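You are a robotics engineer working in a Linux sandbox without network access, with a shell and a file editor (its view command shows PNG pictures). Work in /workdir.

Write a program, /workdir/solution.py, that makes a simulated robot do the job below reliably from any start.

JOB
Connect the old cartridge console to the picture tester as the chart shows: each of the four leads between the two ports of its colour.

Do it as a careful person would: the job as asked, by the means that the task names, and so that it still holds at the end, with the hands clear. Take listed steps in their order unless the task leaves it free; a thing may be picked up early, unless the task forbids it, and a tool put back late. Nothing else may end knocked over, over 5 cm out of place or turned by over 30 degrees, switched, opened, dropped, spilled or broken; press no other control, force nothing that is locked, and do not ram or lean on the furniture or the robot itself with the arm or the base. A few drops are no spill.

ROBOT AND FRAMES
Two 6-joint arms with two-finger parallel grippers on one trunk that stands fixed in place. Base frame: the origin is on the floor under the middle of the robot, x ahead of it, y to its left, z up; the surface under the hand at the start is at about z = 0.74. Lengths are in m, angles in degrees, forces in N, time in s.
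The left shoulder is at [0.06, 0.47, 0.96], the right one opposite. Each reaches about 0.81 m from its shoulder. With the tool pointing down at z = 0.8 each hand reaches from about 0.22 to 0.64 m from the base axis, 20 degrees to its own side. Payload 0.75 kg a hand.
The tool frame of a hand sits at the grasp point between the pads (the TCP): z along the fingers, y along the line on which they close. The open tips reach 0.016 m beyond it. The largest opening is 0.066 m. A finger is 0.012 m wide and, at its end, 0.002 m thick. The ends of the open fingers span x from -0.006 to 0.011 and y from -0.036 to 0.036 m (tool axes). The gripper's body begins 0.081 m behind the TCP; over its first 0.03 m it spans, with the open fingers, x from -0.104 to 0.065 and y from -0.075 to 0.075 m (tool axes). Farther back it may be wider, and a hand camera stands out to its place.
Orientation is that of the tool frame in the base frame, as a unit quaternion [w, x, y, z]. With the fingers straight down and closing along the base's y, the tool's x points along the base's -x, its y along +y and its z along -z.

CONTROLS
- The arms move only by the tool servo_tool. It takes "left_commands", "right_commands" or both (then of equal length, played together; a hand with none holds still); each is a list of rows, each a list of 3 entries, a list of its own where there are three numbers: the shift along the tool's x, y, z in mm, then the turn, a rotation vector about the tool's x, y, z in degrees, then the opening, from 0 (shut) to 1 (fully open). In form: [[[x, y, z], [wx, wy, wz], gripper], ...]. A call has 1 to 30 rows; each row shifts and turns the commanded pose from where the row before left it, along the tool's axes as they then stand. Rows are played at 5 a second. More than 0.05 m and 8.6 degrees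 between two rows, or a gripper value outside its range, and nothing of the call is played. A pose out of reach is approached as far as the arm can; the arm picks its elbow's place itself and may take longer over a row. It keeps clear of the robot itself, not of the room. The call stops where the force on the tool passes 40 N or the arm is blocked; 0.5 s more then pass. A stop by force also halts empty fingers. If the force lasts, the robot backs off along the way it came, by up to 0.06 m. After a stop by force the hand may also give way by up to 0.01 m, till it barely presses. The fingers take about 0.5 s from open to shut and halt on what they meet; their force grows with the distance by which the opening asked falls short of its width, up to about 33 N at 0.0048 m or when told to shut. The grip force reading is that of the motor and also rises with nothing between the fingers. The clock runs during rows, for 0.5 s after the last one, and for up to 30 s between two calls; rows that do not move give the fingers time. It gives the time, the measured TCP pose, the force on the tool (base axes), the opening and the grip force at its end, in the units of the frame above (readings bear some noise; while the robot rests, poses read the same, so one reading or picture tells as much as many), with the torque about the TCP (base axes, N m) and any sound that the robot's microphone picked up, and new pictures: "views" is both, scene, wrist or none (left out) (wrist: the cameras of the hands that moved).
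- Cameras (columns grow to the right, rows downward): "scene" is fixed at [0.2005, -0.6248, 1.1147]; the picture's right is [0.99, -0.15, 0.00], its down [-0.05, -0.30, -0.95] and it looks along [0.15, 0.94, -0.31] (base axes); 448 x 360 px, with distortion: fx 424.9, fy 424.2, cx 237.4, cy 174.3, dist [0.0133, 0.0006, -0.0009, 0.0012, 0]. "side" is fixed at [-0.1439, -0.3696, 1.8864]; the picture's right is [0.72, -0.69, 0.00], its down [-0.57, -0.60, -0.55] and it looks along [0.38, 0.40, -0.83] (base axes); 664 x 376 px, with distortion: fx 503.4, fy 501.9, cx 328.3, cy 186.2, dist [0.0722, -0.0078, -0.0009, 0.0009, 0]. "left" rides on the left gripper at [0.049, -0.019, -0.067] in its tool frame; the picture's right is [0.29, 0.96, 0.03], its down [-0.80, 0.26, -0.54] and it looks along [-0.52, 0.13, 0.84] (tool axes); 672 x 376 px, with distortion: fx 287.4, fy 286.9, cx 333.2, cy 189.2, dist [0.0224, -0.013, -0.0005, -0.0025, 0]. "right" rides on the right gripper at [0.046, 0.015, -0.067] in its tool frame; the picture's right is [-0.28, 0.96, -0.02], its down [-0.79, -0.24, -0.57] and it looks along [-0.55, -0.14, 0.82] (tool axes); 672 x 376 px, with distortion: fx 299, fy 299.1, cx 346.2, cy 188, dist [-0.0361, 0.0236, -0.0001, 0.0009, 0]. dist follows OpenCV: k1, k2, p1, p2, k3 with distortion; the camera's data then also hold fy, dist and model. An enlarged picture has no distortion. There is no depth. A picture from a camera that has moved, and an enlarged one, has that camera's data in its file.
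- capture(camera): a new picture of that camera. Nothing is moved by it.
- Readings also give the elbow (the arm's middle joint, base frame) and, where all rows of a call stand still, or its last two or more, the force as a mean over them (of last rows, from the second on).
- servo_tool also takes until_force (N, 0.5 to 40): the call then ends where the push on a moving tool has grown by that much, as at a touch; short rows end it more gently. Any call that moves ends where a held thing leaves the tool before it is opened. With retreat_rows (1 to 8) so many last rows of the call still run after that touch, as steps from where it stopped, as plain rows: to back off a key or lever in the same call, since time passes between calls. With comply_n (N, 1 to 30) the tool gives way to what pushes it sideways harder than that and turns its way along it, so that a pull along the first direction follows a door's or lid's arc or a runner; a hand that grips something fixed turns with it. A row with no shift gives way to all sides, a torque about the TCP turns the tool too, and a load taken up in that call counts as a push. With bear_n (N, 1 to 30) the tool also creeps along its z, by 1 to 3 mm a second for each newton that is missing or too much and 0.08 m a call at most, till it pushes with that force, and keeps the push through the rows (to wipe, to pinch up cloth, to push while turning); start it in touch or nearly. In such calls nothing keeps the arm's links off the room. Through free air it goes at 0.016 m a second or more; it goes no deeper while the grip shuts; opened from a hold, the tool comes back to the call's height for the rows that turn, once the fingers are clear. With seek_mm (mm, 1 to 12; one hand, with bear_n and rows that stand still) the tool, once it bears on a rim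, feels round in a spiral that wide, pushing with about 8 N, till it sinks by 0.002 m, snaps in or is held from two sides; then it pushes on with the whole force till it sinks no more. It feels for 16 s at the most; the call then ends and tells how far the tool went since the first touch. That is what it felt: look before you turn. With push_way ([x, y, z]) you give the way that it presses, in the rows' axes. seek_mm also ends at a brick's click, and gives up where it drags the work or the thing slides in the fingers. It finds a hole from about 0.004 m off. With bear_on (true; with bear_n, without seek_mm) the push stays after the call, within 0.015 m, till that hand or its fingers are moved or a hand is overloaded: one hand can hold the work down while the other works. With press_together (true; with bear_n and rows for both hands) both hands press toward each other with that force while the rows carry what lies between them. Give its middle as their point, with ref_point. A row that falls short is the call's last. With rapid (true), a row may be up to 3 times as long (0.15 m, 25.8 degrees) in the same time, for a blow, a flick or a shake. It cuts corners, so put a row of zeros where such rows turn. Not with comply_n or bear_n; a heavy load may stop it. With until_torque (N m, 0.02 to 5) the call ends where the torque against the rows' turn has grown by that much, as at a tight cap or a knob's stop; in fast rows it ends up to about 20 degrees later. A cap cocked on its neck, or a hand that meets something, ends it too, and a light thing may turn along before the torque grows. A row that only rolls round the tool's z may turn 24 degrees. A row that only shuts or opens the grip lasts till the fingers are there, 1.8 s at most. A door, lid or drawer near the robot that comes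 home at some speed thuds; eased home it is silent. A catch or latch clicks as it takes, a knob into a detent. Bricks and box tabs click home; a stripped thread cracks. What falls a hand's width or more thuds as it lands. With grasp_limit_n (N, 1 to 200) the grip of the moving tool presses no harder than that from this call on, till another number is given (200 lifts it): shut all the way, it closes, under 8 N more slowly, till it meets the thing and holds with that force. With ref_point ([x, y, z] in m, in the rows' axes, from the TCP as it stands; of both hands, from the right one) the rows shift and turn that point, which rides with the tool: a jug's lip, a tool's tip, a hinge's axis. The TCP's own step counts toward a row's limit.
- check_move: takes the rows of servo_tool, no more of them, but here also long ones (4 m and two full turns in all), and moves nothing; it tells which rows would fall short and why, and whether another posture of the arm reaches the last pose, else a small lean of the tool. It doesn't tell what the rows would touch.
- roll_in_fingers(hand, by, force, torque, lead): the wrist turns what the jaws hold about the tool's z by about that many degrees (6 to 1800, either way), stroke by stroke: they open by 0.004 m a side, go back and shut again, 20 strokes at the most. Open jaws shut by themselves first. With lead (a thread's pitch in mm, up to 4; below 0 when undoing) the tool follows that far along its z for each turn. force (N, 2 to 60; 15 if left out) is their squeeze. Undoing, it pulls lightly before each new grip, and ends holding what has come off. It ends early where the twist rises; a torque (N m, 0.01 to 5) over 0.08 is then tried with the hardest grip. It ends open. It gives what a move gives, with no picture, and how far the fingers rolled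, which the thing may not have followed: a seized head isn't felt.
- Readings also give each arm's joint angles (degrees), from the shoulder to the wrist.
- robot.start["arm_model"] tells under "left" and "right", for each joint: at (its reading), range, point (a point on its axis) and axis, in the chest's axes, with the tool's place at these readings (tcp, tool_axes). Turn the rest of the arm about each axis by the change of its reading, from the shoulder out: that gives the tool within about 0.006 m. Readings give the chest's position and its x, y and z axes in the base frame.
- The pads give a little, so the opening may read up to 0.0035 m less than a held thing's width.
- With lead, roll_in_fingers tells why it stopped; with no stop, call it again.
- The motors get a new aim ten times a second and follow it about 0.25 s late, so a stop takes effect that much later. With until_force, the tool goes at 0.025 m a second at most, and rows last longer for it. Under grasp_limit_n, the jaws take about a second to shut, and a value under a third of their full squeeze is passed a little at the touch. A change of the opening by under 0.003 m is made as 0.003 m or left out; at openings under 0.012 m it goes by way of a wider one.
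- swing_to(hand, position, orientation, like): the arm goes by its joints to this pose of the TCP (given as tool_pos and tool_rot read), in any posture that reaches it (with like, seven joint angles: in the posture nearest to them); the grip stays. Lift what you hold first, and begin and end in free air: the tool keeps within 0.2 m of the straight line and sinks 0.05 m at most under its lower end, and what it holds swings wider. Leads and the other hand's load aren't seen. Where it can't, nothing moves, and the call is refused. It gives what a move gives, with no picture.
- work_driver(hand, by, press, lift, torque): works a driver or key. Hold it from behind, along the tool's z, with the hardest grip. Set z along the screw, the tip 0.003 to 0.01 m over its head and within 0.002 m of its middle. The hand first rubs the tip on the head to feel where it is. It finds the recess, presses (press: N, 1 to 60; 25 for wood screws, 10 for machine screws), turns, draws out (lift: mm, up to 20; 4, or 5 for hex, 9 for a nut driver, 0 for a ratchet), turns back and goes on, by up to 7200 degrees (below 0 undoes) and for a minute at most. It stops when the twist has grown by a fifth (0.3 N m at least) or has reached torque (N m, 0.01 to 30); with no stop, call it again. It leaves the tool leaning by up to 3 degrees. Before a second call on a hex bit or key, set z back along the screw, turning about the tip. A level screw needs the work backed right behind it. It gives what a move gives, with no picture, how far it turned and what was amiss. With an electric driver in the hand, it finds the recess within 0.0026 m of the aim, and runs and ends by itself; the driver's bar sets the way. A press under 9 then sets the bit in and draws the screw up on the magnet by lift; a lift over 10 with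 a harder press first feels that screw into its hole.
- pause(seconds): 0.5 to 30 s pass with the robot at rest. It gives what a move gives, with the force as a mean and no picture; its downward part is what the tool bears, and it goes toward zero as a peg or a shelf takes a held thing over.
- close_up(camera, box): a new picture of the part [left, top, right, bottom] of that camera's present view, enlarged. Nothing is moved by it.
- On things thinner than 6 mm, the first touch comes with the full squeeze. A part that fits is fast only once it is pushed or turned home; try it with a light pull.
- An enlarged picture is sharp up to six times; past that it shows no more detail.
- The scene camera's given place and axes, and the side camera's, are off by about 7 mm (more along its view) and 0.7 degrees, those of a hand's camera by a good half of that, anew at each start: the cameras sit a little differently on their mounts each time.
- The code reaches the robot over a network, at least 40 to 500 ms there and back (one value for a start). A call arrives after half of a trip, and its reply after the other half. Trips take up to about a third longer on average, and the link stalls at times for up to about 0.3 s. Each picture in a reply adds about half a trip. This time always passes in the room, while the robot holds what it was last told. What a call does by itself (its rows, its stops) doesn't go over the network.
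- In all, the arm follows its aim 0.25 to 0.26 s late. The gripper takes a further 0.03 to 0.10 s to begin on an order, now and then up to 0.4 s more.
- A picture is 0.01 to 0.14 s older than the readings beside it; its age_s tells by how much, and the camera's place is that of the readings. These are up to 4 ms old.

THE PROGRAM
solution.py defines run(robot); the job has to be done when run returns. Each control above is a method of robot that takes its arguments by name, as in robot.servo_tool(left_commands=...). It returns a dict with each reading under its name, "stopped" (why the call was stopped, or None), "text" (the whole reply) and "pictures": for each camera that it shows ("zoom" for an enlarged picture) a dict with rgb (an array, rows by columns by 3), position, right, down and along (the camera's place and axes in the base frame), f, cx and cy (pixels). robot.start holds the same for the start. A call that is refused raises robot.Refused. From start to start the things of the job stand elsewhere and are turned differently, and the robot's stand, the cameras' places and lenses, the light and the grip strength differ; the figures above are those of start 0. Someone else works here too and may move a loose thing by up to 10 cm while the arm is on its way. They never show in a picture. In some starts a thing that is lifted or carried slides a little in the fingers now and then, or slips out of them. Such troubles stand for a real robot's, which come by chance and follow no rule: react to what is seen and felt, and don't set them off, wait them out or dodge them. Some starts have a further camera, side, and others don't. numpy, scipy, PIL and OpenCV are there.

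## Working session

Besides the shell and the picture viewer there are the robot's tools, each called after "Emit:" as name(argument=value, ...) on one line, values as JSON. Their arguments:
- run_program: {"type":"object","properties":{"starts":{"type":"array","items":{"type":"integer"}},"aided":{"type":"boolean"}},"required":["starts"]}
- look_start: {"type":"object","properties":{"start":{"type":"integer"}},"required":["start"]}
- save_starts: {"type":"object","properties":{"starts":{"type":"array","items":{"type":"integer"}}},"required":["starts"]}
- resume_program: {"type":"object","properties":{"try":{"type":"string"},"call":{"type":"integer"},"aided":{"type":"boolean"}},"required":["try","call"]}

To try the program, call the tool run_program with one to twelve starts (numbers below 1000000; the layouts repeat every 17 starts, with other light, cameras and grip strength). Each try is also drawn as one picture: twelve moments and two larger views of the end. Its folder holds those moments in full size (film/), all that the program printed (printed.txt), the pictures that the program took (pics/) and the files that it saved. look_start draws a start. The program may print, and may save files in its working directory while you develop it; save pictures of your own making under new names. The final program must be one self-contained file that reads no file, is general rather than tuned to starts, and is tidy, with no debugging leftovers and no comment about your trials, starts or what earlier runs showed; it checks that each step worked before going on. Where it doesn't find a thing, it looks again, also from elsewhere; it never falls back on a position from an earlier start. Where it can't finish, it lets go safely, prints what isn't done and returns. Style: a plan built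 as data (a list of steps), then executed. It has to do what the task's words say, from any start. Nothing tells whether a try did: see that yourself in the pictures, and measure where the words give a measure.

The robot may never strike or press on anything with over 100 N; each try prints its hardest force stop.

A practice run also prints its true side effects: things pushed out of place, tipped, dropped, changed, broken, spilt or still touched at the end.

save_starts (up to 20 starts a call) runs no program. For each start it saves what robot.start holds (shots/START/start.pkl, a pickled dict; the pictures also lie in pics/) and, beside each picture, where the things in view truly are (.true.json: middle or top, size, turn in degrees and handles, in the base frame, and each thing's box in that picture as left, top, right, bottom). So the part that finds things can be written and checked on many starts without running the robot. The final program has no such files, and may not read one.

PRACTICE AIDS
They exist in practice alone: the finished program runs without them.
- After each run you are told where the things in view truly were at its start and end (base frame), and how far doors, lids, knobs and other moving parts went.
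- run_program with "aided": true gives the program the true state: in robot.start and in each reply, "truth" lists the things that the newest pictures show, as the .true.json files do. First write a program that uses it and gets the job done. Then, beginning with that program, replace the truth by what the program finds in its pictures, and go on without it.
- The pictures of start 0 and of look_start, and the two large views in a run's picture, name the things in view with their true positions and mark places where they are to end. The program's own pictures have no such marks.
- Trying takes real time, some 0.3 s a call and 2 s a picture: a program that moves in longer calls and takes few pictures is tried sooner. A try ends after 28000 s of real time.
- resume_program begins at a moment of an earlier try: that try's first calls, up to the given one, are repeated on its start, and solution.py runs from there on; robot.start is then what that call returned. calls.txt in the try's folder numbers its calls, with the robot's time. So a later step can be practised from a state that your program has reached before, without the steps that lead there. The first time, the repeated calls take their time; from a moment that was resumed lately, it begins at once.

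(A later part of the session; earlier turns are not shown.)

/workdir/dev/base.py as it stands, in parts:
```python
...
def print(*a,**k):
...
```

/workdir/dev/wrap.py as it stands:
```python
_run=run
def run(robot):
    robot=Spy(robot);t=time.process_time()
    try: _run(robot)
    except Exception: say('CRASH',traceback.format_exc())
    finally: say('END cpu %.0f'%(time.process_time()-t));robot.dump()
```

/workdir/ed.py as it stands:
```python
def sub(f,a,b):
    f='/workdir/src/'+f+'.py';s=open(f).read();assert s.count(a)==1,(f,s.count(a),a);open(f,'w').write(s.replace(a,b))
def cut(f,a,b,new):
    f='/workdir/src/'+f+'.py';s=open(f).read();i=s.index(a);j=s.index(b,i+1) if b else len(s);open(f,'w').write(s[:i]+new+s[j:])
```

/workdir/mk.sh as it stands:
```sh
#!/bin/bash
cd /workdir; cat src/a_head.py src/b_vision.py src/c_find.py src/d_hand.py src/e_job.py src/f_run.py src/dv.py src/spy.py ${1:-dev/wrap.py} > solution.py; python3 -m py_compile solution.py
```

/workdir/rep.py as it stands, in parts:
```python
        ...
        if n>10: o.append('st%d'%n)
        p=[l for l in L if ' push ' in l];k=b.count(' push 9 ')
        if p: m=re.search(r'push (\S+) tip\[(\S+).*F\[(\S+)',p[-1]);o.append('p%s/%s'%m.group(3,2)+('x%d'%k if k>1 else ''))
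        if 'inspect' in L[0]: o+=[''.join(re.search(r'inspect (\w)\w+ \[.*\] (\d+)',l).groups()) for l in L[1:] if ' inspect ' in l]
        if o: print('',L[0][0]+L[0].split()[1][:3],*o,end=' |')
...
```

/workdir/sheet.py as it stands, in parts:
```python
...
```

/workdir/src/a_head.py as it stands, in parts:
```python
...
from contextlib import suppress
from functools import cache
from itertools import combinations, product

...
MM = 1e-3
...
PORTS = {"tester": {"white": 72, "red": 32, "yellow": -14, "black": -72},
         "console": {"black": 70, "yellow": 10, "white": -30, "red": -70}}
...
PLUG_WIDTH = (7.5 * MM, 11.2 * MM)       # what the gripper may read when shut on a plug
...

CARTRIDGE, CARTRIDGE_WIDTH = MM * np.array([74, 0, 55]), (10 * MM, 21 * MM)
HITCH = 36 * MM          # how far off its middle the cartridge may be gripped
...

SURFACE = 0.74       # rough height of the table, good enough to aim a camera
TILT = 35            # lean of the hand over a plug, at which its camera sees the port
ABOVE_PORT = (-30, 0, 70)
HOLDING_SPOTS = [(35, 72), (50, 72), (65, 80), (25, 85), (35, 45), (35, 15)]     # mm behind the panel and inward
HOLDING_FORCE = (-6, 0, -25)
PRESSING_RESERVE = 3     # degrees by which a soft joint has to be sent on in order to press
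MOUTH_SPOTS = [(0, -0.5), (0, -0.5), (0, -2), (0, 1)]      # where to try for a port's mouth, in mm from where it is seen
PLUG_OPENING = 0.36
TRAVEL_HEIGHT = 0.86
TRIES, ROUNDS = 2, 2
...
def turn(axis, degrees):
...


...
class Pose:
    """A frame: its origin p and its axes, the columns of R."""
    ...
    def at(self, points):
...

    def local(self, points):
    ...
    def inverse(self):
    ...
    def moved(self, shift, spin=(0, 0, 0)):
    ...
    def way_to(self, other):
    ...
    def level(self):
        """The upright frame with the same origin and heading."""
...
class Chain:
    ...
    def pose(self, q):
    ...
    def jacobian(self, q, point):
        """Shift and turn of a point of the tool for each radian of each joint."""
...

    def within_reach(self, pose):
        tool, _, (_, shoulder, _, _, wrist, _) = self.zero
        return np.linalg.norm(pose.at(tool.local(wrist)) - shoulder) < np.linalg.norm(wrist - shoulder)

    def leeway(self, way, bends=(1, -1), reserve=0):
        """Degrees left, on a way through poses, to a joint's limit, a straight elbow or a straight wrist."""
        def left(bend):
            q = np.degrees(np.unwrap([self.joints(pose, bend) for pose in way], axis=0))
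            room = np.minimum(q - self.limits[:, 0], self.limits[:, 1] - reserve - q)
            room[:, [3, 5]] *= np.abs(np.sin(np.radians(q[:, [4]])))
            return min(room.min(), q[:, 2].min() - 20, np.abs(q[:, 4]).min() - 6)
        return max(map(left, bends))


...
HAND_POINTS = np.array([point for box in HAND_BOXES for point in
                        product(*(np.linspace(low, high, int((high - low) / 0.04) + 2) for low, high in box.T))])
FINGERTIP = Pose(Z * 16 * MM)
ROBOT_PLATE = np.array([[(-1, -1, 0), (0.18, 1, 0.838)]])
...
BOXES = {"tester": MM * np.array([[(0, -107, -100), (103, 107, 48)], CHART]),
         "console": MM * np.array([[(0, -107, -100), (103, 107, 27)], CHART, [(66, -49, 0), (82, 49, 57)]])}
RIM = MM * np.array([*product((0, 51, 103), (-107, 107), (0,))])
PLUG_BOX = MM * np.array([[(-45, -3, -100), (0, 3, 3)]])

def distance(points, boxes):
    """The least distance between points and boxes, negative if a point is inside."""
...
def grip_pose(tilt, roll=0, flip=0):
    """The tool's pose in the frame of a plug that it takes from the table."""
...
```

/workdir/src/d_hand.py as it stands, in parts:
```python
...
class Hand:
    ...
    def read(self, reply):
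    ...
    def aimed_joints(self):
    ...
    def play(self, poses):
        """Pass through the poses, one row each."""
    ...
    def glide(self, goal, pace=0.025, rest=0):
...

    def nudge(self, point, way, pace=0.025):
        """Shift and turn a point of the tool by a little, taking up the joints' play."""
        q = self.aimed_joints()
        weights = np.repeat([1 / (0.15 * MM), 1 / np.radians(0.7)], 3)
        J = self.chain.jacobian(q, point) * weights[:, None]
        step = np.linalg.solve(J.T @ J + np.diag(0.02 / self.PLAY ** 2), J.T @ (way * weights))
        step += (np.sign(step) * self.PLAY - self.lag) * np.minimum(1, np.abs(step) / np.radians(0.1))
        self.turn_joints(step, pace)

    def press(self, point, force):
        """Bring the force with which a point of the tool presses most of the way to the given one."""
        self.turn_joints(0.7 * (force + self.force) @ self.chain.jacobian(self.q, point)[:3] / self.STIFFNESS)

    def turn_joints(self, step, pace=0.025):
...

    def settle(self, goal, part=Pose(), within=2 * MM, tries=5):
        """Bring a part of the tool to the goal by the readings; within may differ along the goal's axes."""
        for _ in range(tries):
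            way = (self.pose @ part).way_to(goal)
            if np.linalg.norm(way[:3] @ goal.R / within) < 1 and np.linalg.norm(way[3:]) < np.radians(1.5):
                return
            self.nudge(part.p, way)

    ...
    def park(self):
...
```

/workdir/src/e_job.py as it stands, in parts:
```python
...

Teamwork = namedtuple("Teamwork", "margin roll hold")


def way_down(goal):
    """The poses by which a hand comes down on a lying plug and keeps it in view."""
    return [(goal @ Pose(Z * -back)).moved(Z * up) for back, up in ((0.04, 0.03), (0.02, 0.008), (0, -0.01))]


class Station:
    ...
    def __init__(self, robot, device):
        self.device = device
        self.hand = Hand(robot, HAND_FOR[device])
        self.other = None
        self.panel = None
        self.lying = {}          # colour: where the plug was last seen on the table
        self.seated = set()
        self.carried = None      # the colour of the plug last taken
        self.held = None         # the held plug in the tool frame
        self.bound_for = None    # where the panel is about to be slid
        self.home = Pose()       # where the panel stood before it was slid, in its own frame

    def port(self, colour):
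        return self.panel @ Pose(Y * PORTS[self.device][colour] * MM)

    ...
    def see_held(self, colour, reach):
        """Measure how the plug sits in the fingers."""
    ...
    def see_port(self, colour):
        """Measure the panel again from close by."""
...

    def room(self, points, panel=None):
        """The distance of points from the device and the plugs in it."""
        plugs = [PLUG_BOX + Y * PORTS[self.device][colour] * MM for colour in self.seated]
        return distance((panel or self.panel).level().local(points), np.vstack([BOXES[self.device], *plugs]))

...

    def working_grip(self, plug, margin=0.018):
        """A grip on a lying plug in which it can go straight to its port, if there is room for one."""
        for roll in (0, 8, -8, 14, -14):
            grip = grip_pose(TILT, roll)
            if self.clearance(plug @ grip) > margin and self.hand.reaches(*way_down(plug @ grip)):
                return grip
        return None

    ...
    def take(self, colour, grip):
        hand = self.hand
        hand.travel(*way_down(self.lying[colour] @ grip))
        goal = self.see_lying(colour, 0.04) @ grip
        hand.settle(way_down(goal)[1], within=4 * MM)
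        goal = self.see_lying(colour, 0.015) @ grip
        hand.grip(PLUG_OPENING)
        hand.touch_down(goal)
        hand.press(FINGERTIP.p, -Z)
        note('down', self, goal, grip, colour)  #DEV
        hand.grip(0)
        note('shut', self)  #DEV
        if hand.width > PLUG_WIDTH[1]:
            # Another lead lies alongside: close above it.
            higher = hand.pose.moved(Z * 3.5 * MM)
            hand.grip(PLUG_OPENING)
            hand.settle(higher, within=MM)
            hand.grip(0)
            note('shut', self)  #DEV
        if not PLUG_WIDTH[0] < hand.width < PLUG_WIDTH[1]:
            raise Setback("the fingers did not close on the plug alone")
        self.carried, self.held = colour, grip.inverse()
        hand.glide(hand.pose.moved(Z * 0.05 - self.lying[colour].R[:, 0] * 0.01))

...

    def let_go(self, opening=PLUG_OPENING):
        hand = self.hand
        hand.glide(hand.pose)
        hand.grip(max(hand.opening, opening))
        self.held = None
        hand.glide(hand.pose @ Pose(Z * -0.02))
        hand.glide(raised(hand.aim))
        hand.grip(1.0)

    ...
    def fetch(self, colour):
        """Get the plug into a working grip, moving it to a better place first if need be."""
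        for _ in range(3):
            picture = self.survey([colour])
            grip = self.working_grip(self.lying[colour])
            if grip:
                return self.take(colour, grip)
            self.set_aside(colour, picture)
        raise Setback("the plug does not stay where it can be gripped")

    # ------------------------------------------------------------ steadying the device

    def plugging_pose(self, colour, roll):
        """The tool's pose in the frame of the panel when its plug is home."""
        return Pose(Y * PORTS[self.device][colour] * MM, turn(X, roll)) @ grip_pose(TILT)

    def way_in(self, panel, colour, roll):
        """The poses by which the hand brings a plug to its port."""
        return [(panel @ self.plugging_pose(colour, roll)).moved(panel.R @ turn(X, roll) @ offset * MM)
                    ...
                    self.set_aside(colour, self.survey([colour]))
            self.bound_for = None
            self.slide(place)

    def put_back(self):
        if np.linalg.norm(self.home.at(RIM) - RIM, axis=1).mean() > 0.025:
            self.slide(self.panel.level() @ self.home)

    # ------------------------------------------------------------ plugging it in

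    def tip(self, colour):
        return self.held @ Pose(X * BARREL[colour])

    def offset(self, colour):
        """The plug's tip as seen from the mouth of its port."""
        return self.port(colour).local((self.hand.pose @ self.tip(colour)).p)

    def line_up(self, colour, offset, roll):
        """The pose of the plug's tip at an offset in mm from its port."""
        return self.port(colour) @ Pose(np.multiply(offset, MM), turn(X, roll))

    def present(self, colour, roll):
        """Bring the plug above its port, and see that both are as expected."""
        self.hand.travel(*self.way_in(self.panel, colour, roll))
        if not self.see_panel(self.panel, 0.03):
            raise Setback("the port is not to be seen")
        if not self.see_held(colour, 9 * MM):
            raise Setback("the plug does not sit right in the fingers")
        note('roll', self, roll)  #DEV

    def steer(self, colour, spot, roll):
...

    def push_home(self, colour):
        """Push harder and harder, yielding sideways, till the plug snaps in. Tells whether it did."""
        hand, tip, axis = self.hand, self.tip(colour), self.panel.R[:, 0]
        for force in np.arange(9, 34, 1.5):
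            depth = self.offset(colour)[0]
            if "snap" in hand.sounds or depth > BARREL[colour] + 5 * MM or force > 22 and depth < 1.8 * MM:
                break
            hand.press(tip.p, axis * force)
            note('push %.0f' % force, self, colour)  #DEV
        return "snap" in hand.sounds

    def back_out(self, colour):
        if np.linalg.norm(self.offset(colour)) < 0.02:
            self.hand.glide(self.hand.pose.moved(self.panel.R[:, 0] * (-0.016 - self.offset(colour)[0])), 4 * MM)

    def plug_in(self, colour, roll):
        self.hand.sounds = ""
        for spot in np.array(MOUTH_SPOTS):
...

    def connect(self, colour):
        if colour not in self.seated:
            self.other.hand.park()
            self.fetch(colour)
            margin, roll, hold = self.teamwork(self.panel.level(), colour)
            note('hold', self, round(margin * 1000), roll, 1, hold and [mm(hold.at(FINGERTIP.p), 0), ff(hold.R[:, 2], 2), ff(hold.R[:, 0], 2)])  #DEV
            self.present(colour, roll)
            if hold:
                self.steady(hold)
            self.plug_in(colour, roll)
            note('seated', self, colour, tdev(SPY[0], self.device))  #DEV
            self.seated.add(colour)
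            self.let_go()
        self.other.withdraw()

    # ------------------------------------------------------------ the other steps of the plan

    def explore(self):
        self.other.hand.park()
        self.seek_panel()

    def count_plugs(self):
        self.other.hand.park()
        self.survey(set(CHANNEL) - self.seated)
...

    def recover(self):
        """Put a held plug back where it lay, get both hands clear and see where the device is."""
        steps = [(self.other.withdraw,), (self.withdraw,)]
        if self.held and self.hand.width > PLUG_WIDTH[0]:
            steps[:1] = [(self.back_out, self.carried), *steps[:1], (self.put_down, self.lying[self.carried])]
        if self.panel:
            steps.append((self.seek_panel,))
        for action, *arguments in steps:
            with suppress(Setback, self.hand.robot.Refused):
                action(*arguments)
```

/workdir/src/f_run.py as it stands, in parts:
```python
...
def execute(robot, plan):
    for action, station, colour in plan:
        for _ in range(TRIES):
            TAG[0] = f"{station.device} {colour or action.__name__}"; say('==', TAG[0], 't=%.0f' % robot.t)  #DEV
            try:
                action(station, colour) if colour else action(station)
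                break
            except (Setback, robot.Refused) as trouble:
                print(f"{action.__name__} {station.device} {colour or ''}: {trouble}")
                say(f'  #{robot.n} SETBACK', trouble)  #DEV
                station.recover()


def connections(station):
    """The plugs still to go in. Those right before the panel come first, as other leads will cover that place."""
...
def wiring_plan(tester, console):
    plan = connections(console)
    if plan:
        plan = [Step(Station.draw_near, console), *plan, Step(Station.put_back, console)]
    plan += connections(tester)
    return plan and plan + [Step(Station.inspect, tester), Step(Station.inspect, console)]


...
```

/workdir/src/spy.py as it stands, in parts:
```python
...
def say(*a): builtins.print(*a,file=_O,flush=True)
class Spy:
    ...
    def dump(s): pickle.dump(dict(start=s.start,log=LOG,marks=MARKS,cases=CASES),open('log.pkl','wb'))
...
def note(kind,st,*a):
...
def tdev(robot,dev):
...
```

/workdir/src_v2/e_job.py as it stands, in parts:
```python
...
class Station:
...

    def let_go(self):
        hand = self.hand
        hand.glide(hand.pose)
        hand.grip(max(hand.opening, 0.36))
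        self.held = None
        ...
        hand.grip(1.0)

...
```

```bash
cd /workdir && cat lib.py; ls runs | tail -8; ls runs/032_start0; grep -h "VAR" runs/032_start4/out.txt; tail -25 runs/032_start4/out.txt | cut -c1-200; python3 sheet.py a.png 2 672 '#(135|146|147)$' '032_start0'; python3 - <<'E'
exec(open('lib.py').read())
for s in (0,4):
  D=pickle.load(open(f'runs/032_start{s}/log.pkl','rb'));L=D['log']
  for l in L[-16:]:
    r=l['res'];t=[t for t in r.get('truth') or [] if 'console' in t['name']]
    print(l['n'],l['name'],r.get('left_tool_pos'),r.get('left_contact_force'),r.get('left_gripper_width'),r.get('heard'),t and (t[0]['centre'],t[0]['yaw']))
E
```

```text
import os
for f in ('a_head','b_vision','c_find','d_hand','dv'):
    if os.path.exists(f'/workdir/src/{f}.py'): exec(compile(open(f'/workdir/src/{f}.py').read(),f'/workdir/src/{f}.py','exec'))
030_start10
030_start3
030_start4
031_start1
031_start3
031_start4
032_start0
032_start4
calls.txt
film
film.png
log.pkl
m
out.txt
pics
printed.txt
solution.py
VAR 5 (0, 3, 3) 2/4.1 1/5.0 4/6.5 2/8.0 True depth [7.3 -0.1 -0.2] slip [0.1 -1.4 103.8] dev [0. 0. 0.]
VAR   out 8 5/3.0 3/1.9 -0/-8.9 dev [0. 1. 0.]
VAR 5 (0, 0, 4) 1/2.8 3/4.1 3/4.5 5/5.3 6/5.5 6/5.6 5/6.0 5/5.8 7/6.9 6/7.3 False depth [9.3 0.6 -1.3] slip [4.6 -3.4 84.2] dev [-1.  0.  0.]
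VAR   out 2 -0/7.3 -0/-0.7 dev [-1.  0.  0.]
VAR      raise Setback("the port is not where it was") <run_path>.Setback: the port is not where it was 
  #86 port d[-0.0 1.3 0.6] 66 0.81 tip[-8.5 -1.0 -15.9] ang[-0.9 4.1] F[-0 0 -2]
VAR   out 8 5/3.0 3/1.9 -0/-8.9 dev [0. 1. 0.]
  #90 held [12.6 0.0 21.0] tilt 30.1 yaw -0.3 47 1.0 tip[-10.2 1.0 2.1] ang[0.3 2.2] F[-2 3 0] f692
  #91 port d[-0.5 -1.9 0.0] 101 0.77 tip[-9.4 2.8 2.0] ang[0.5 2.2] F[-2 3 0]
  #94 port d[0.0 -0.3 -0.1] 144 0.92 tip[-3.6 0.7 0.1] ang[0.1 1.3] F[-2 3 1]
  #95 steer tip[-3.1 -0.0 -0.9] ang[0.2 0.8] F[-2 4 1]
  #96 steer tip[-1.5 1.9 -1.6] ang[0.1 0.4] F[-3 3 0]
  #97 steer tip[-0.1 -1.1 0.0] ang[0.2 0.4] F[-3 3 0]
  #98 steer tip[-0.0 -1.0 -0.9] ang[-0.4 0.1] F[0 -2 0]
  #99 steer tip[-0.2 -0.4 -1.3] ang[-0.2 -0.0] F[-2 2 0]
  #100 steer tip[-0.1 -0.1 -0.9] ang[0.1 0.0] F[-1 1 -1]
  #101 steer tip[0.5 -0.2 -0.2] ang[0.2 0.1] F[-3 3 -0]
  #102 steer tip[1.4 -1.4 0.2] ang[-0.1 0.2] F[-5 3 0]
  #103 held [12.6 0.2 20.7] tilt 30.0 yaw -0.3 46 1.0 tip[1.2 -1.6 0.4] ang[-0.2 0.4] F[-5 3 0] f1016
  #104 port d[0.1 -1.0 0.2] 146 0.91 tip[1.1 -0.6 0.2] ang[-0.2 0.5] F[-5 3 -0]
  #115 held [17.2 -0.6 17.3] tilt 25.1 yaw -2.4 36 0.62 tip[9.5 1.5 -1.1] ang[0.4 5.5] F[-6 -0 -1] f931
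  #116 port d[0.3 0.9 0.4] 100 0.82 tip[9.3 0.6 -1.3] ang[0.5 5.5] F[-6 -0 -1]
VAR 5 (0, 0, 4) 1/2.8 3/4.1 3/4.5 5/5.3 6/5.5 6/5.6 5/6.0 5/5.8 7/6.9 6/7.3 False depth [9.3 0.6 -1.3] slip [4.6 -3.4 84.2] dev [-1.  0.  0.]
  #119 port d[-0.0 0.2 0.7] 79 0.75 tip[-0.5 3.3 -16.5] ang[0.0 4.1] F[-0 1 -2]
VAR   out 2 -0/7.3 -0/-0.7 dev [-1.  0.  0.]
  #122 held [12.9 -0.0 13.7] tilt 14.9 yaw -0.1 32 1.0 tip[-16.2 -2.8 4.4] ang[-3.4 11.2] F[0 -1 -3] f668
  #123 port d[-0.2 -1.2 0.1] 72 0.9 tip[-15.8 -1.7 4.3] ang[-3.2 11.3] F[0 -1 -3]
  #129 port d[0.9 1.0 1.3] 38 0.26 tip[-2.8 -1.6 -1.6] ang[1.1 0.5] F[-3 3 0]
  #129 port d[-0.1 0.3 -0.7] 55 0.38 tip[-2.7 -0.8 0.4] ang[0.4 1.1] F[-3 3 0]
VAR      raise Setback("the port is not where it was") <run_path>.Setback: the port is not where it was 
3
132 servo_tool [0.3889, 0.2407, 0.7866] [1.5, -1.4, -2.2] 0.0097 None ([0.46, 0.316, 0.786], -85.0)
133 servo_tool [0.389, 0.2408, 0.7868] [-2.9, -0.2, -4.8] 0.0097 None ([0.46, 0.316, 0.786], -85.0)
134 close_up None None None None ([0.46, 0.316, 0.786], -85.0)
135 close_up None None None None ([0.46, 0.316, 0.786], -85.0)
136 servo_tool [0.3906, 0.2403, 0.7875] [-3.1, -1.8, -3.3] 0.0097 None ([0.461, 0.314, 0.786], -84.0)
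137 servo_tool [0.3911, 0.2402, 0.7874] [0.5, -1.6, -3.5] 0.0097 None ([0.461, 0.314, 0.786], -83.0)
138 servo_tool [0.3923, 0.2394, 0.7884] [-1.7, -1.6, -5.5] 0.0097 None ([0.462, 0.314, 0.786], -83.0)
139 servo_tool [0.3926, 0.2396, 0.7871] [0.0, -4.6, -4.2] 0.0097 None ([0.462, 0.314, 0.786], -82.0)
140 servo_tool [0.3944, 0.2373, 0.7881] [-3.6, -0.9, -2.1] 0.0097 None ([0.462, 0.313, 0.786], -81.0)
141 servo_tool [0.3952, 0.2386, 0.7868] [-3.8, -2.7, -2.3] 0.0097 None ([0.463, 0.313, 0.786], -81.0)
142 servo_tool [0.3959, 0.2378, 0.7877] [-2.0, -1.7, -4.8] 0.0097 None ([0.463, 0.313, 0.786], -80.0)
143 servo_tool [0.3972, 0.237, 0.7879] [-1.3, -3.9, -4.4] 0.0097 None ([0.464, 0.313, 0.786], -80.0)
144 servo_tool [0.4014, 0.2414, 0.7883] [-2.6, 0.3, -1.8] 0.0097 None ([0.466, 0.311, 0.786], -77.0)
145 servo_tool [0.4051, 0.2453, 0.7881] [-1.4, -1.4, -3.2] 0.0097 None ([0.468, 0.308, 0.786], -73.0)
146 close_up None None None None ([0.468, 0.308, 0.786], -73.0)
147 close_up None None None None ([0.468, 0.308, 0.786], -73.0)
114 servo_tool [0.442, 0.1116, 0.7739] [-5.8, -0.8, -0.8] 0.0099 None ([0.522, 0.176, 0.784], -89.0)
115 close_up None None None None ([0.522, 0.176, 0.784], -89.0)
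116 close_up None None None None ([0.522, 0.176, 0.784], -89.0)
117 servo_tool [0.44, 0.1119, 0.7732] [-0.4, -0.6, -3.2] 0.0099 None ([0.522, 0.176, 0.784], -89.0)
118 servo_tool [0.4315, 0.1137, 0.7604] [-0.2, 0.6, -1.7] 0.0099 None ([0.522, 0.176, 0.784], -89.0)
119 close_up None None None None ([0.522, 0.176, 0.784], -89.0)
120 servo_tool [0.4233, 0.112, 0.7779] [2.7, -3.2, -3.1] 0.0099 None ([0.522, 0.176, 0.784], -89.0)
121 servo_tool [0.4228, 0.1089, 0.7807] [0.2, -0.9, -3.1] 0.0099 None ([0.522, 0.176, 0.784], -89.0)
122 close_up None None None None ([0.522, 0.176, 0.784], -89.0)
123 close_up None None None None ([0.522, 0.176, 0.784], -89.0)
124 servo_tool [0.4357, 0.1091, 0.7821] [-3.0, 3.7, 0.3] 0.0099 None ([0.522, 0.176, 0.784], -89.0)
125 servo_tool [0.4339, 0.1077, 0.7782] [-3.2, 3.6, 1.5] 0.0099 None ([0.522, 0.176, 0.784], -89.0)
126 servo_tool [0.4349, 0.1089, 0.7795] [-2.7, 3.7, 0.7] 0.0099 None ([0.522, 0.176, 0.784], -89.0)
127 servo_tool [0.4358, 0.1111, 0.7796] [-3.1, 2.8, 0.8] 0.0099 None ([0.522, 0.176, 0.784], -89.0)
128 servo_tool [0.4368, 0.1093, 0.7802] [-2.9, 2.6, 0.4] 0.0099 None ([0.522, 0.176, 0.784], -89.0)
129 close_up None None None None ([0.522, 0.176, 0.784], -89.0)
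```

View /workdir/v/a.png

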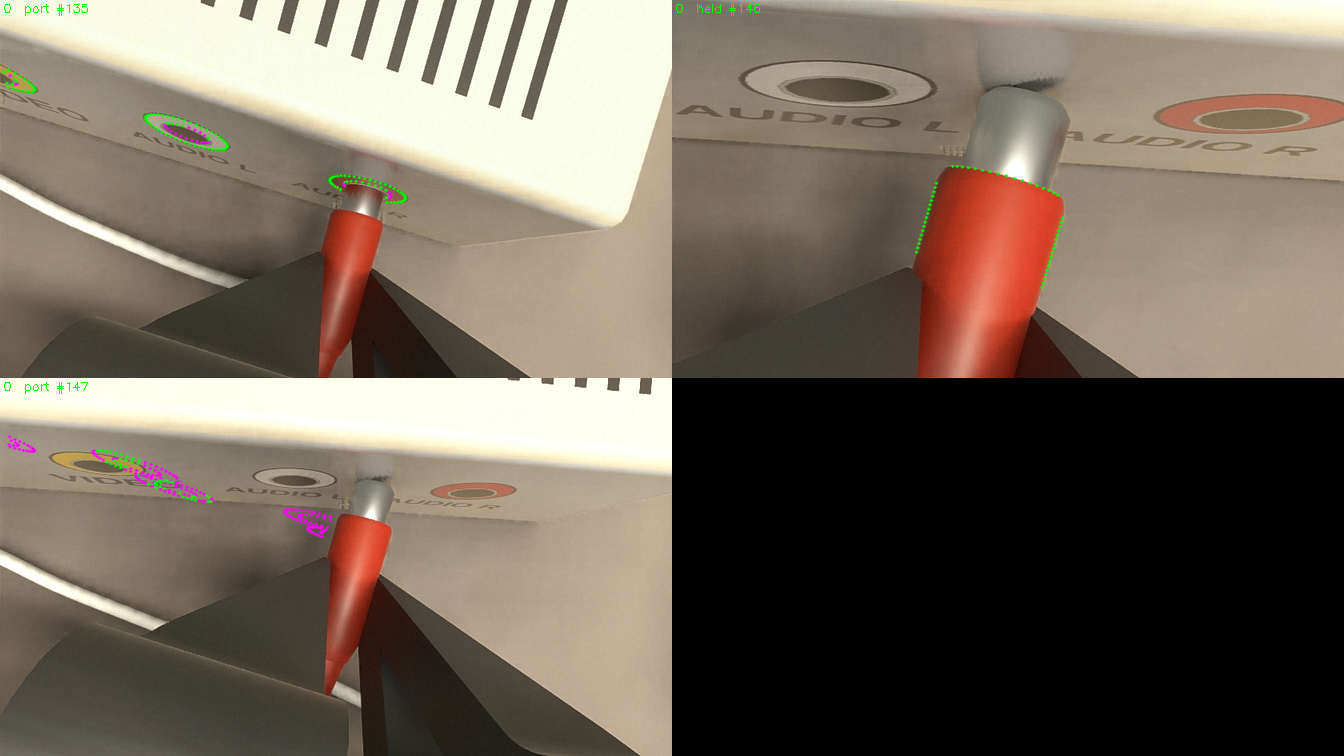

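```bash
cd /workdir; ls runs/030_start0/film; cat t13.py; python3 - <<'E'
import cv2,glob,numpy as np
ims=[]
for s in range(17):
    f=sorted(glob.glob(f'shots/{s}/pics/*side.png')+glob.glob(f'shots/{s+17}/pics/*side.png')+glob.glob(f'shots/{s+34}/pics/*side.png'))
    print(s,len(f),end='; ')
E
python3 sheet.py a.png 3 560 'count_plugs survey' '030_start*'
```

```text
00_0s.png
01_47s.png
02_152s.png
03_243s.png
04_462s.png
05_702s.png
06_960s.png
07_1186s.png
08_1620s.png
09_1998s.png
10_2587s.png
11_2755s.png
exec(open('lib.py').read())
for s in range(17):
    T=truth(s);o=[s]
    for dev in ('console','tester'):
        P=true_face(T,dev);o+=[dev[0],np.round(P.p[:2]*1000),'%.0f'%np.degrees(angle_about(Z,X,P.R[:,0]))]
        for c in CHANNEL:
            q=true_plug(T,c,dev);l=P.local(q.p)*1000;o.append('%s(%d,%d,%d)'%(c[0],l[0],l[1],np.degrees(angle_about(Z,P.R[:,0],q.R[:,0]))))
    print(*o)
0 2; 1 1; 2 1; 3 2; 4 1; 5 1; 6 1; 7 1; 8 1; 9 3; 10 1; 11 1; 12 1; 13 3; 14 1; 15 1; 16 1; 9
```

View /workdir/v/a.png

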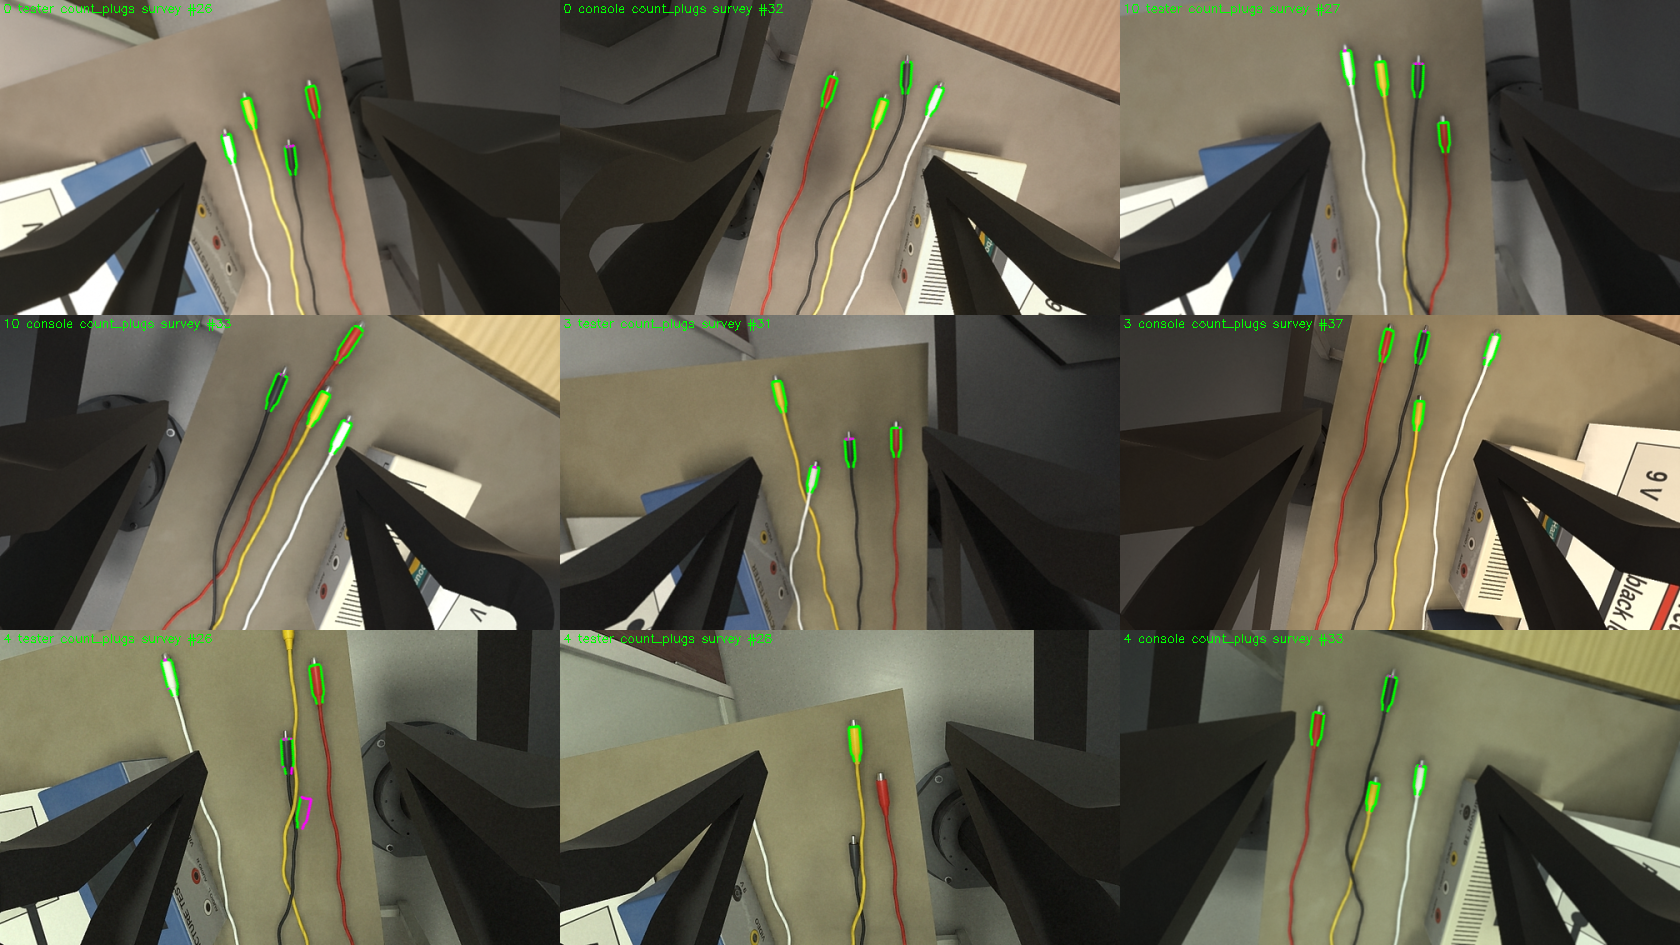

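```bash
cd /workdir && python3 t13.py; python3 sheet.py a.png 4 420 '(red|white|black|yellow) survey' '030_start0'
```

```text
0 c [414. 309.] 8 r(-132,168,82) y(-65,152,82) w(2,180,80) b(-46,202,100) t [414. -15.] 7 r(-173,-106,-97) y(-95,-121,-96) w(-54,-89,-99) b(-125,-48,-103)
1 c [495. 244.] 3 r(-119,235,81) y(-55,229,83) w(2,202,81) b(-104,89,68) t [484. -71.] 1 r(-177,-45,-96) y(-98,-54,-95) w(-63,-76,-97) b(-181,-188,-96)
2 c [475.  18.] -18 r(-159,215,97) y(-98,102,97) w(-91,174,96) b(-150,91,101) t [ 451. -227.] -21 r(-133,-145,-80) y(-67,-254,-80) w(-68,-182,-79) b(-14,-238,-70)
3 c [408.  53.] -2 r(-158,204,88) y(-102,134,97) w(-27,234,86) b(-116,214,90) t [ 395. -201.] 7 r(-190,-110,-101) y(-60,-197,-93) w(-82,-83,-122) b(-132,-111,-99)
4 c [471. 174.] 1 r(-189,146,92) y(-111,80,91) w(-59,112,96) b(-118,205,90) t [472. -99.] 13 r(-195,-142,-99) y(-183,-206,-103) w(-41,-207,-96) b(-143,-82,-104)
5 c [426. 123.] -6 r(-196,141,98) y(-129,197,99) w(-54,204,97) b(-146,73,101) t [ 444. -138.] 0 r(-180,-175,-88) y(-94,-127,-87) w(-41,-128,-89) b(-99,-247,-85)
6 c [442. 291.] 5 r(-165,123,90) y(-75,138,90) w(-42,132,90) b(-122,50,88) t [486. -17.] 6 r(-182,-161,-91) y(-94,-147,-91) w(-60,-155,-91) b(-159,-235,-92)
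7 c [461. 159.] 3 r(-191,210,89) y(-4,201,80) w(-87,146,95) b(-142,81,98) t [ 449. -116.] 3 r(-171,-112,-91) y(-93,-104,-102) w(-11,-173,-85) b(-36,-234,-86)
8 c [469. 234.] -11 r(-182,107,98) y(-81,226,94) w(-97,126,102) b(-185,174,101) t [465. -29.] -9 r(-156,-219,-84) y(-91,-107,-88) w(-26,-197,-80) b(-122,-149,-81)
9 c [415. 116.] -5 r(-170,119,89) y(-92,142,90) w(-35,86,91) b(-124,137,90) t [ 382. -160.] -5 r(-177,-201,-92) y(-86,-178,-90) w(-11,-234,-89) b(-120,-185,-91)
10 c [468. 240.] 1 r(-60,212,75) y(-70,145,82) w(-35,124,84) b(-119,147,85) t [434. -42.] -7 r(-143,-107,-89) y(-76,-181,-88) w(-37,-197,-88) b(-120,-176,-97)
11 c [467. 179.] -5 r(-172,134,96) y(-94,126,116) w(-21,261,87) b(-119,226,90) t [ 460. -116.] 23 r(-193,-86,-113) y(-145,-105,-117) w(-99,9,-130) b(-196,27,-151)
12 c [436. 196.] 9 r(-160,198,85) y(-80,100,89) w(6,173,81) b(-118,226,84) t [456. -41.] 4 r(-182,-176,-90) y(-50,-264,-86) w(-26,-186,-91) b(-150,-146,-91)
13 c [421. 136.] -23 r(-194,48,110) y(-46,73,65) w(-106,163,108) b(-172,167,108) t [ 391. -142.] -9 r(-125,-221,-84) y(-81,-214,-85) w(-35,-134,-86) b(-111,-106,-86)
14 c [464. 205.] 9 r(-156,115,87) y(-53,172,77) w(-17,164,77) b(-88,179,77) t [434. -60.] 0 r(-78,-232,-86) y(-74,-170,-90) w(-51,-171,-94) b(-122,-167,-92)
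15 c [436. 220.] -10 r(-181,91,100) y(-106,99,101) w(-66,109,106) b(-144,80,102) t [447. -71.] 4 r(-187,-173,-94) y(-98,-185,-93) w(-4,-185,-88) b(-135,-196,-92)
16 c [418. 164.] 7 r(-162,172,88) y(-83,160,88) w(-14,174,85) b(-119,125,87) t [ 438. -143.] 0 r(-151,-137,-85) y(-73,-139,-85) w(-34,-120,-88) b(-112,-180,-86)
30
```

View /workdir/v/a.png

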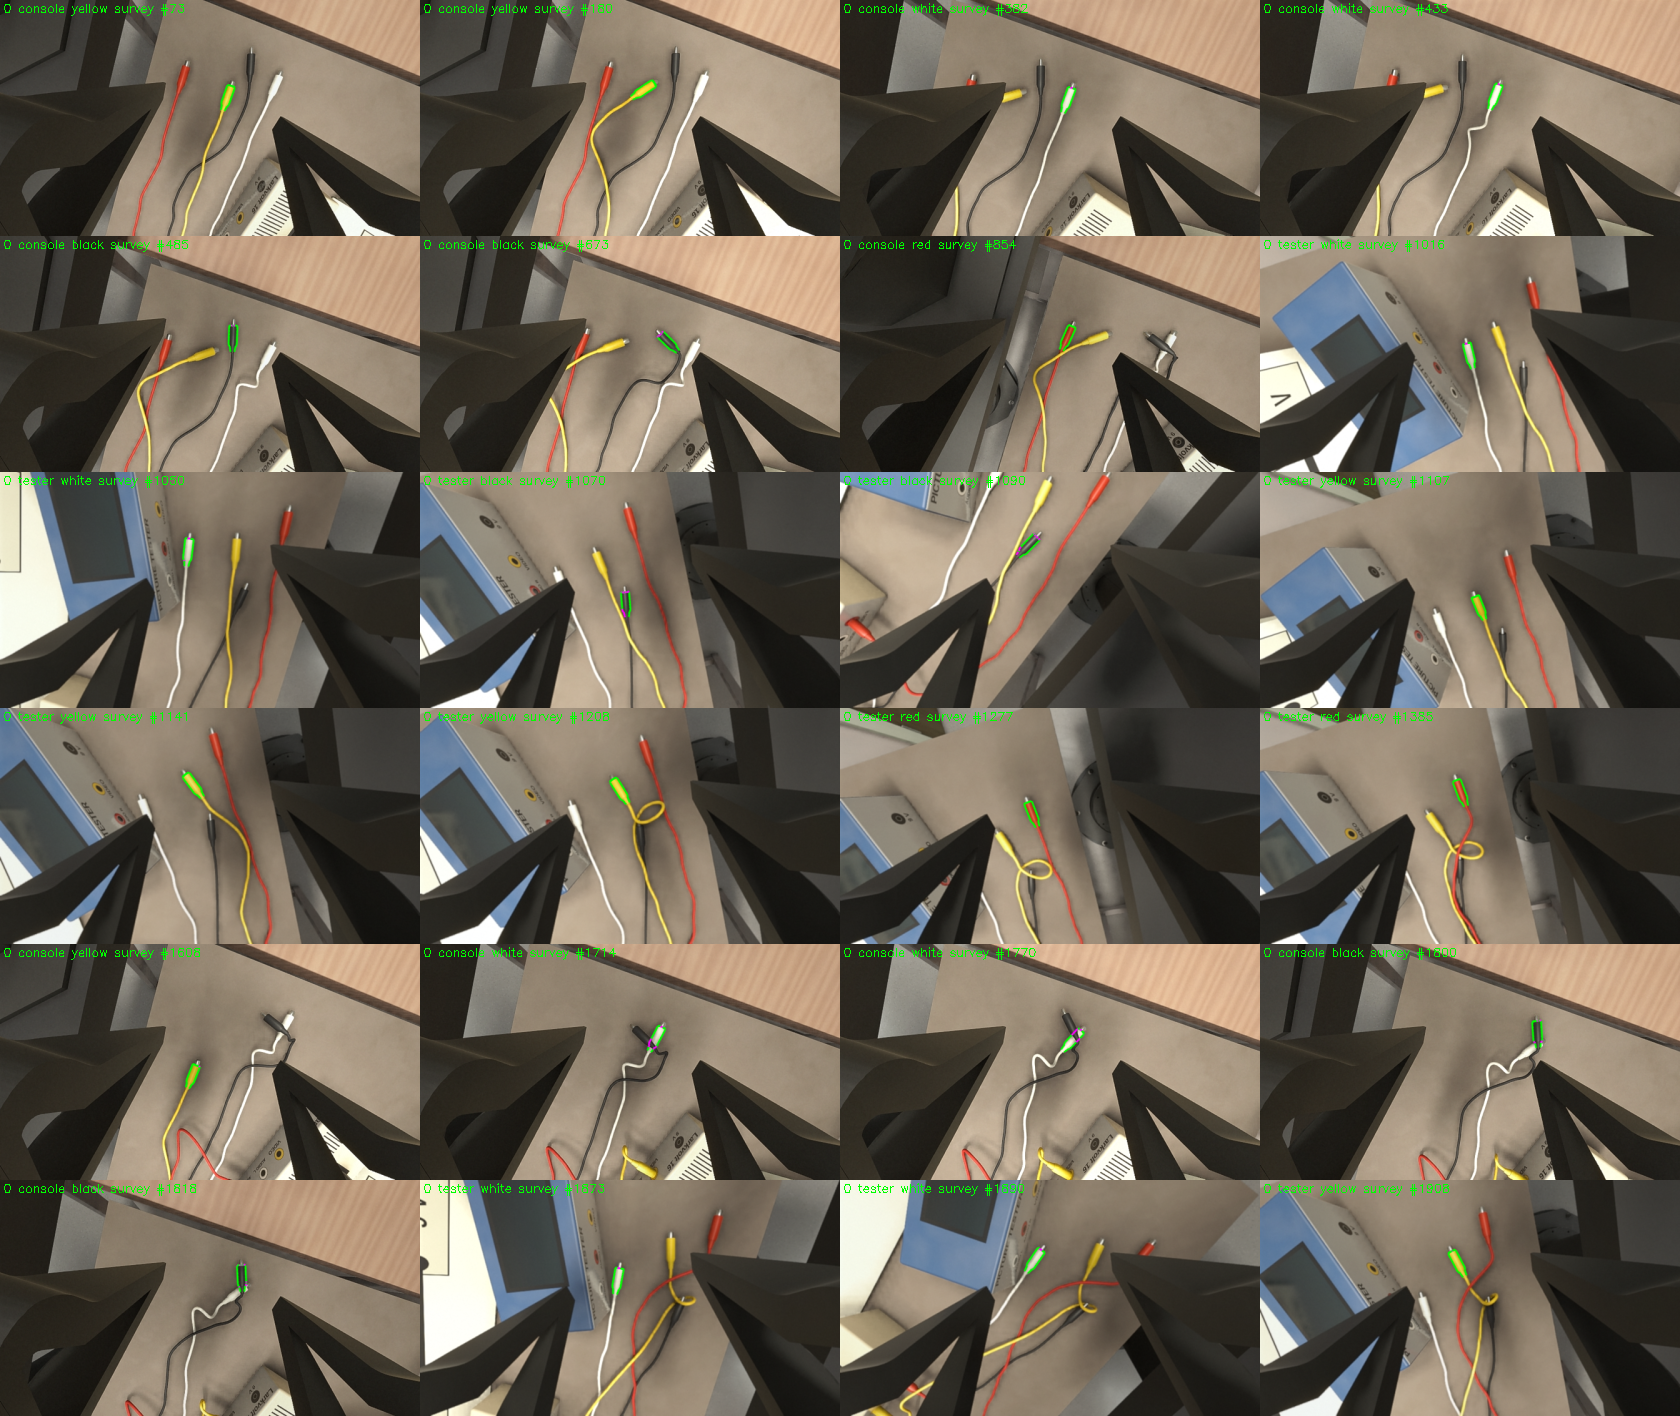

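```bash
cd /workdir && rm -rf src_v3 && cp -r src src_v3 && python3 - <<'E'
exec(open('ed.py').read())
# head
cut('a_head','CARTRIDGE, CARTRIDGE_WIDTH','SURFACE = 0.74','')
cut('a_head','HOLDING_SPOTS =','MOUTH_SPOTS','')
cut('a_head','    def within_reach','    def leeway','')
sub('a_head',', reserve=0):','):')
sub('a_head',' - reserve - q',' - q')
cut('a_head','RIM = MM','PLUG_BOX','')
sub('a_head','from functools import cache\n','')
sub('a_head','PLUG_OPENING = 0.36\n','ROCKING = 3          # degrees by which a plug is rocked to work it into its port\nPLUG_OPENING = 0.36\n')
# hand
cut('d_hand','    def press(self','    def settle(','''    def pressing(self, point, force):
        """The aim that brings the force with which a point of the tool presses most of the way to the given one."""
        return self.aim_after(0.6 * (force + self.force) @ self.chain.jacobian(self.q, point)[:3] / self.STIFFNESS)

    def aim_after(self, step):
        q = self.aimed_joints()
        end = np.clip(q + step, *np.radians(self.chain.limits + (0.5, -0.5)).T)
        return self.aim.moved(*np.split(self.chain.pose(q).way_to(self.chain.pose(end)), 2))

    def rock(self, part, force, cycles=2):
        """Press with a part of the tool while its x axis goes round in a narrow cone."""
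        middle, rows = self.pressing(part.p, force) @ part, 6 * cycles
        self.play([middle @ Pose(R=turn(turn(X, 60 * i) @ Y, ROCKING * min(1, i / 2, (rows - i) / 2))) @ part.inverse()
                   for i in range(1, rows + 1)])

''')
sub('d_hand','        self.turn_joints(step, pace)\n','        self.glide(self.aim_after(step))\n')
sub('d_hand','def nudge(self, point, way, pace=0.025):','def nudge(self, point, way):')
# job
cut('e_job','Teamwork = namedtuple','def way_down','')
cut('e_job','        self.bound_for = None    #','\n    def port','')
cut('e_job','    def room(self','    def working_grip','''    def room(self, points):
        """The distance of points from the device and the plugs in it."""
        plugs = [PLUG_BOX + Y * PORTS[self.device][colour] * MM for colour in self.seated]
        return distance(self.panel.level().local(points), np.vstack([BOXES[self.device], *plugs]))

    def clearance(self, pose):
        points = pose.at(HAND_POINTS)
        return min(distance(points, ROBOT_PLATE) + 0.015, self.room(points), self.other.room(points))

''')
sub('e_job','hand.press(FINGERTIP.p, -Z)','hand.glide(hand.pressing(FINGERTIP.p, -Z))')
cut('e_job','    # ------------------------------------------------------------ steadying','    def tip(self','''    # ------------------------------------------------------------ plugging it in

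    def way_in(self, colour, roll):
        """The poses by which the hand brings a plug to its port."""
        return [self.port(colour).level() @ Pose(R=turn(X, roll)) @ Pose(np.multiply(offset, MM)) @ grip_pose(TILT)
                for offset in (ABOVE_PORT, (-20, 0, 0), (10, 0, 0))]

    def best_roll(self, colour):
        """The roll about the plug that suits the arm and keeps the hand off the robot's plate."""
        def margin(roll):
            way = self.way_in(colour, roll)
            return min(0.03, self.hand.chain.leeway(way) * 2 * MM, distance(way[1].at(HAND_POINTS), ROBOT_PLATE) + 0.02)
        return max((0, 15, -15, 25, -25, 35, -35), key=margin)

''')
cut('e_job','    def push_home','    def back_out','''    def push_home(self, colour):
        """Work the plug in by rocking it, as a plain push would shove the device. Tells whether it snapped home."""
        hand = self.hand
        for force in np.arange(5, 9, 0.25):
            depth, *across = self.offset(colour)
            if np.linalg.norm(across) > 3.5 * MM or force > 5.6 and depth < 2 * MM:
                return False
            with suppress(Setback):
                hand.rock(self.tip(colour) @ Pose(X * -depth / 2), self.panel.R[:, 0] * force)
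            note('push %.1f' % force, self, colour, tdev(SPY[0], self.device))  #DEV
            if "snap" in hand.sounds:
                return True
            self.see_held(colour, 3 * MM)
            self.see_port(colour)
        return False

''')
cut('e_job','    def connect(self','    # ------------------------------------------------------------ the other steps','''    def connect(self, colour):
        if colour not in self.seated:
            self.other.hand.park()
            self.fetch(colour)
            roll = self.best_roll(colour)
            self.present(colour, roll)
            self.plug_in(colour, roll)
            note('seated', self, colour, tdev(SPY[0], self.device))  #DEV
            self.seated.add(colour)
            self.let_go()

''')
cut('e_job','    def recover(self',None,'''    def recover(self):
        """Put a held plug back where it lay, get the hand clear and see where the device is."""
        steps = [(self.withdraw,), (self.seek_panel,)]
        if self.held and self.hand.width > PLUG_WIDTH[0]:
            steps[:0] = [(self.back_out, self.carried), (self.put_down, self.lying[self.carried])]
        for action, *arguments in steps:
            with suppress(Setback, self.hand.robot.Refused):
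                action(*arguments)
''')
sub('e_job','def let_go(self, opening=PLUG_OPENING):','def let_go(self):')
sub('e_job','max(hand.opening, opening)','max(hand.opening, PLUG_OPENING)')
cut('f_run','    plan = connections(console)','    return plan and','    plan = connections(console) + connections(tester)\n')
sub('f_run',"                say(f'  #{robot.n} SETBACK', trouble)  #DEV\n","                setback(robot, trouble)  #DEV\n")
open('src/spy.py','a').write('''class Stop(BaseException): pass
LIMIT=[1]
def print(*a): pass
def setback(robot,trouble):
    say(f'  #{robot.n} SETBACK',trouble);LIMIT[0]-=1
    if LIMIT[0]<=0: raise Stop
''')
open('dev/wrap.py','w').write('''_run=run
def run(robot):
    robot=Spy(robot);t=time.process_time()
    try: _run(robot)
    except Stop: pass
    except Exception: say('CRASH',traceback.format_exc())
    finally: say('END cpu %.0f'%(time.process_time()-t));robot.dump()
''')
s=open('rep.py').read()
a=s.index("        p=[l for l in L if ' push '");b=s.index("        if 'inspect' in L[0]")
s=s[:a]+"""        p=[l for l in L if ' push ' in l];k=b.count(' push 5.0 ')
        if p: o.append('p%d'%len(p)+('x%d'%k if k>1 else ''))
"""+s[b:]
open('rep.py','w').write(s)
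E
./mk.sh
```

```text
(no output)
```

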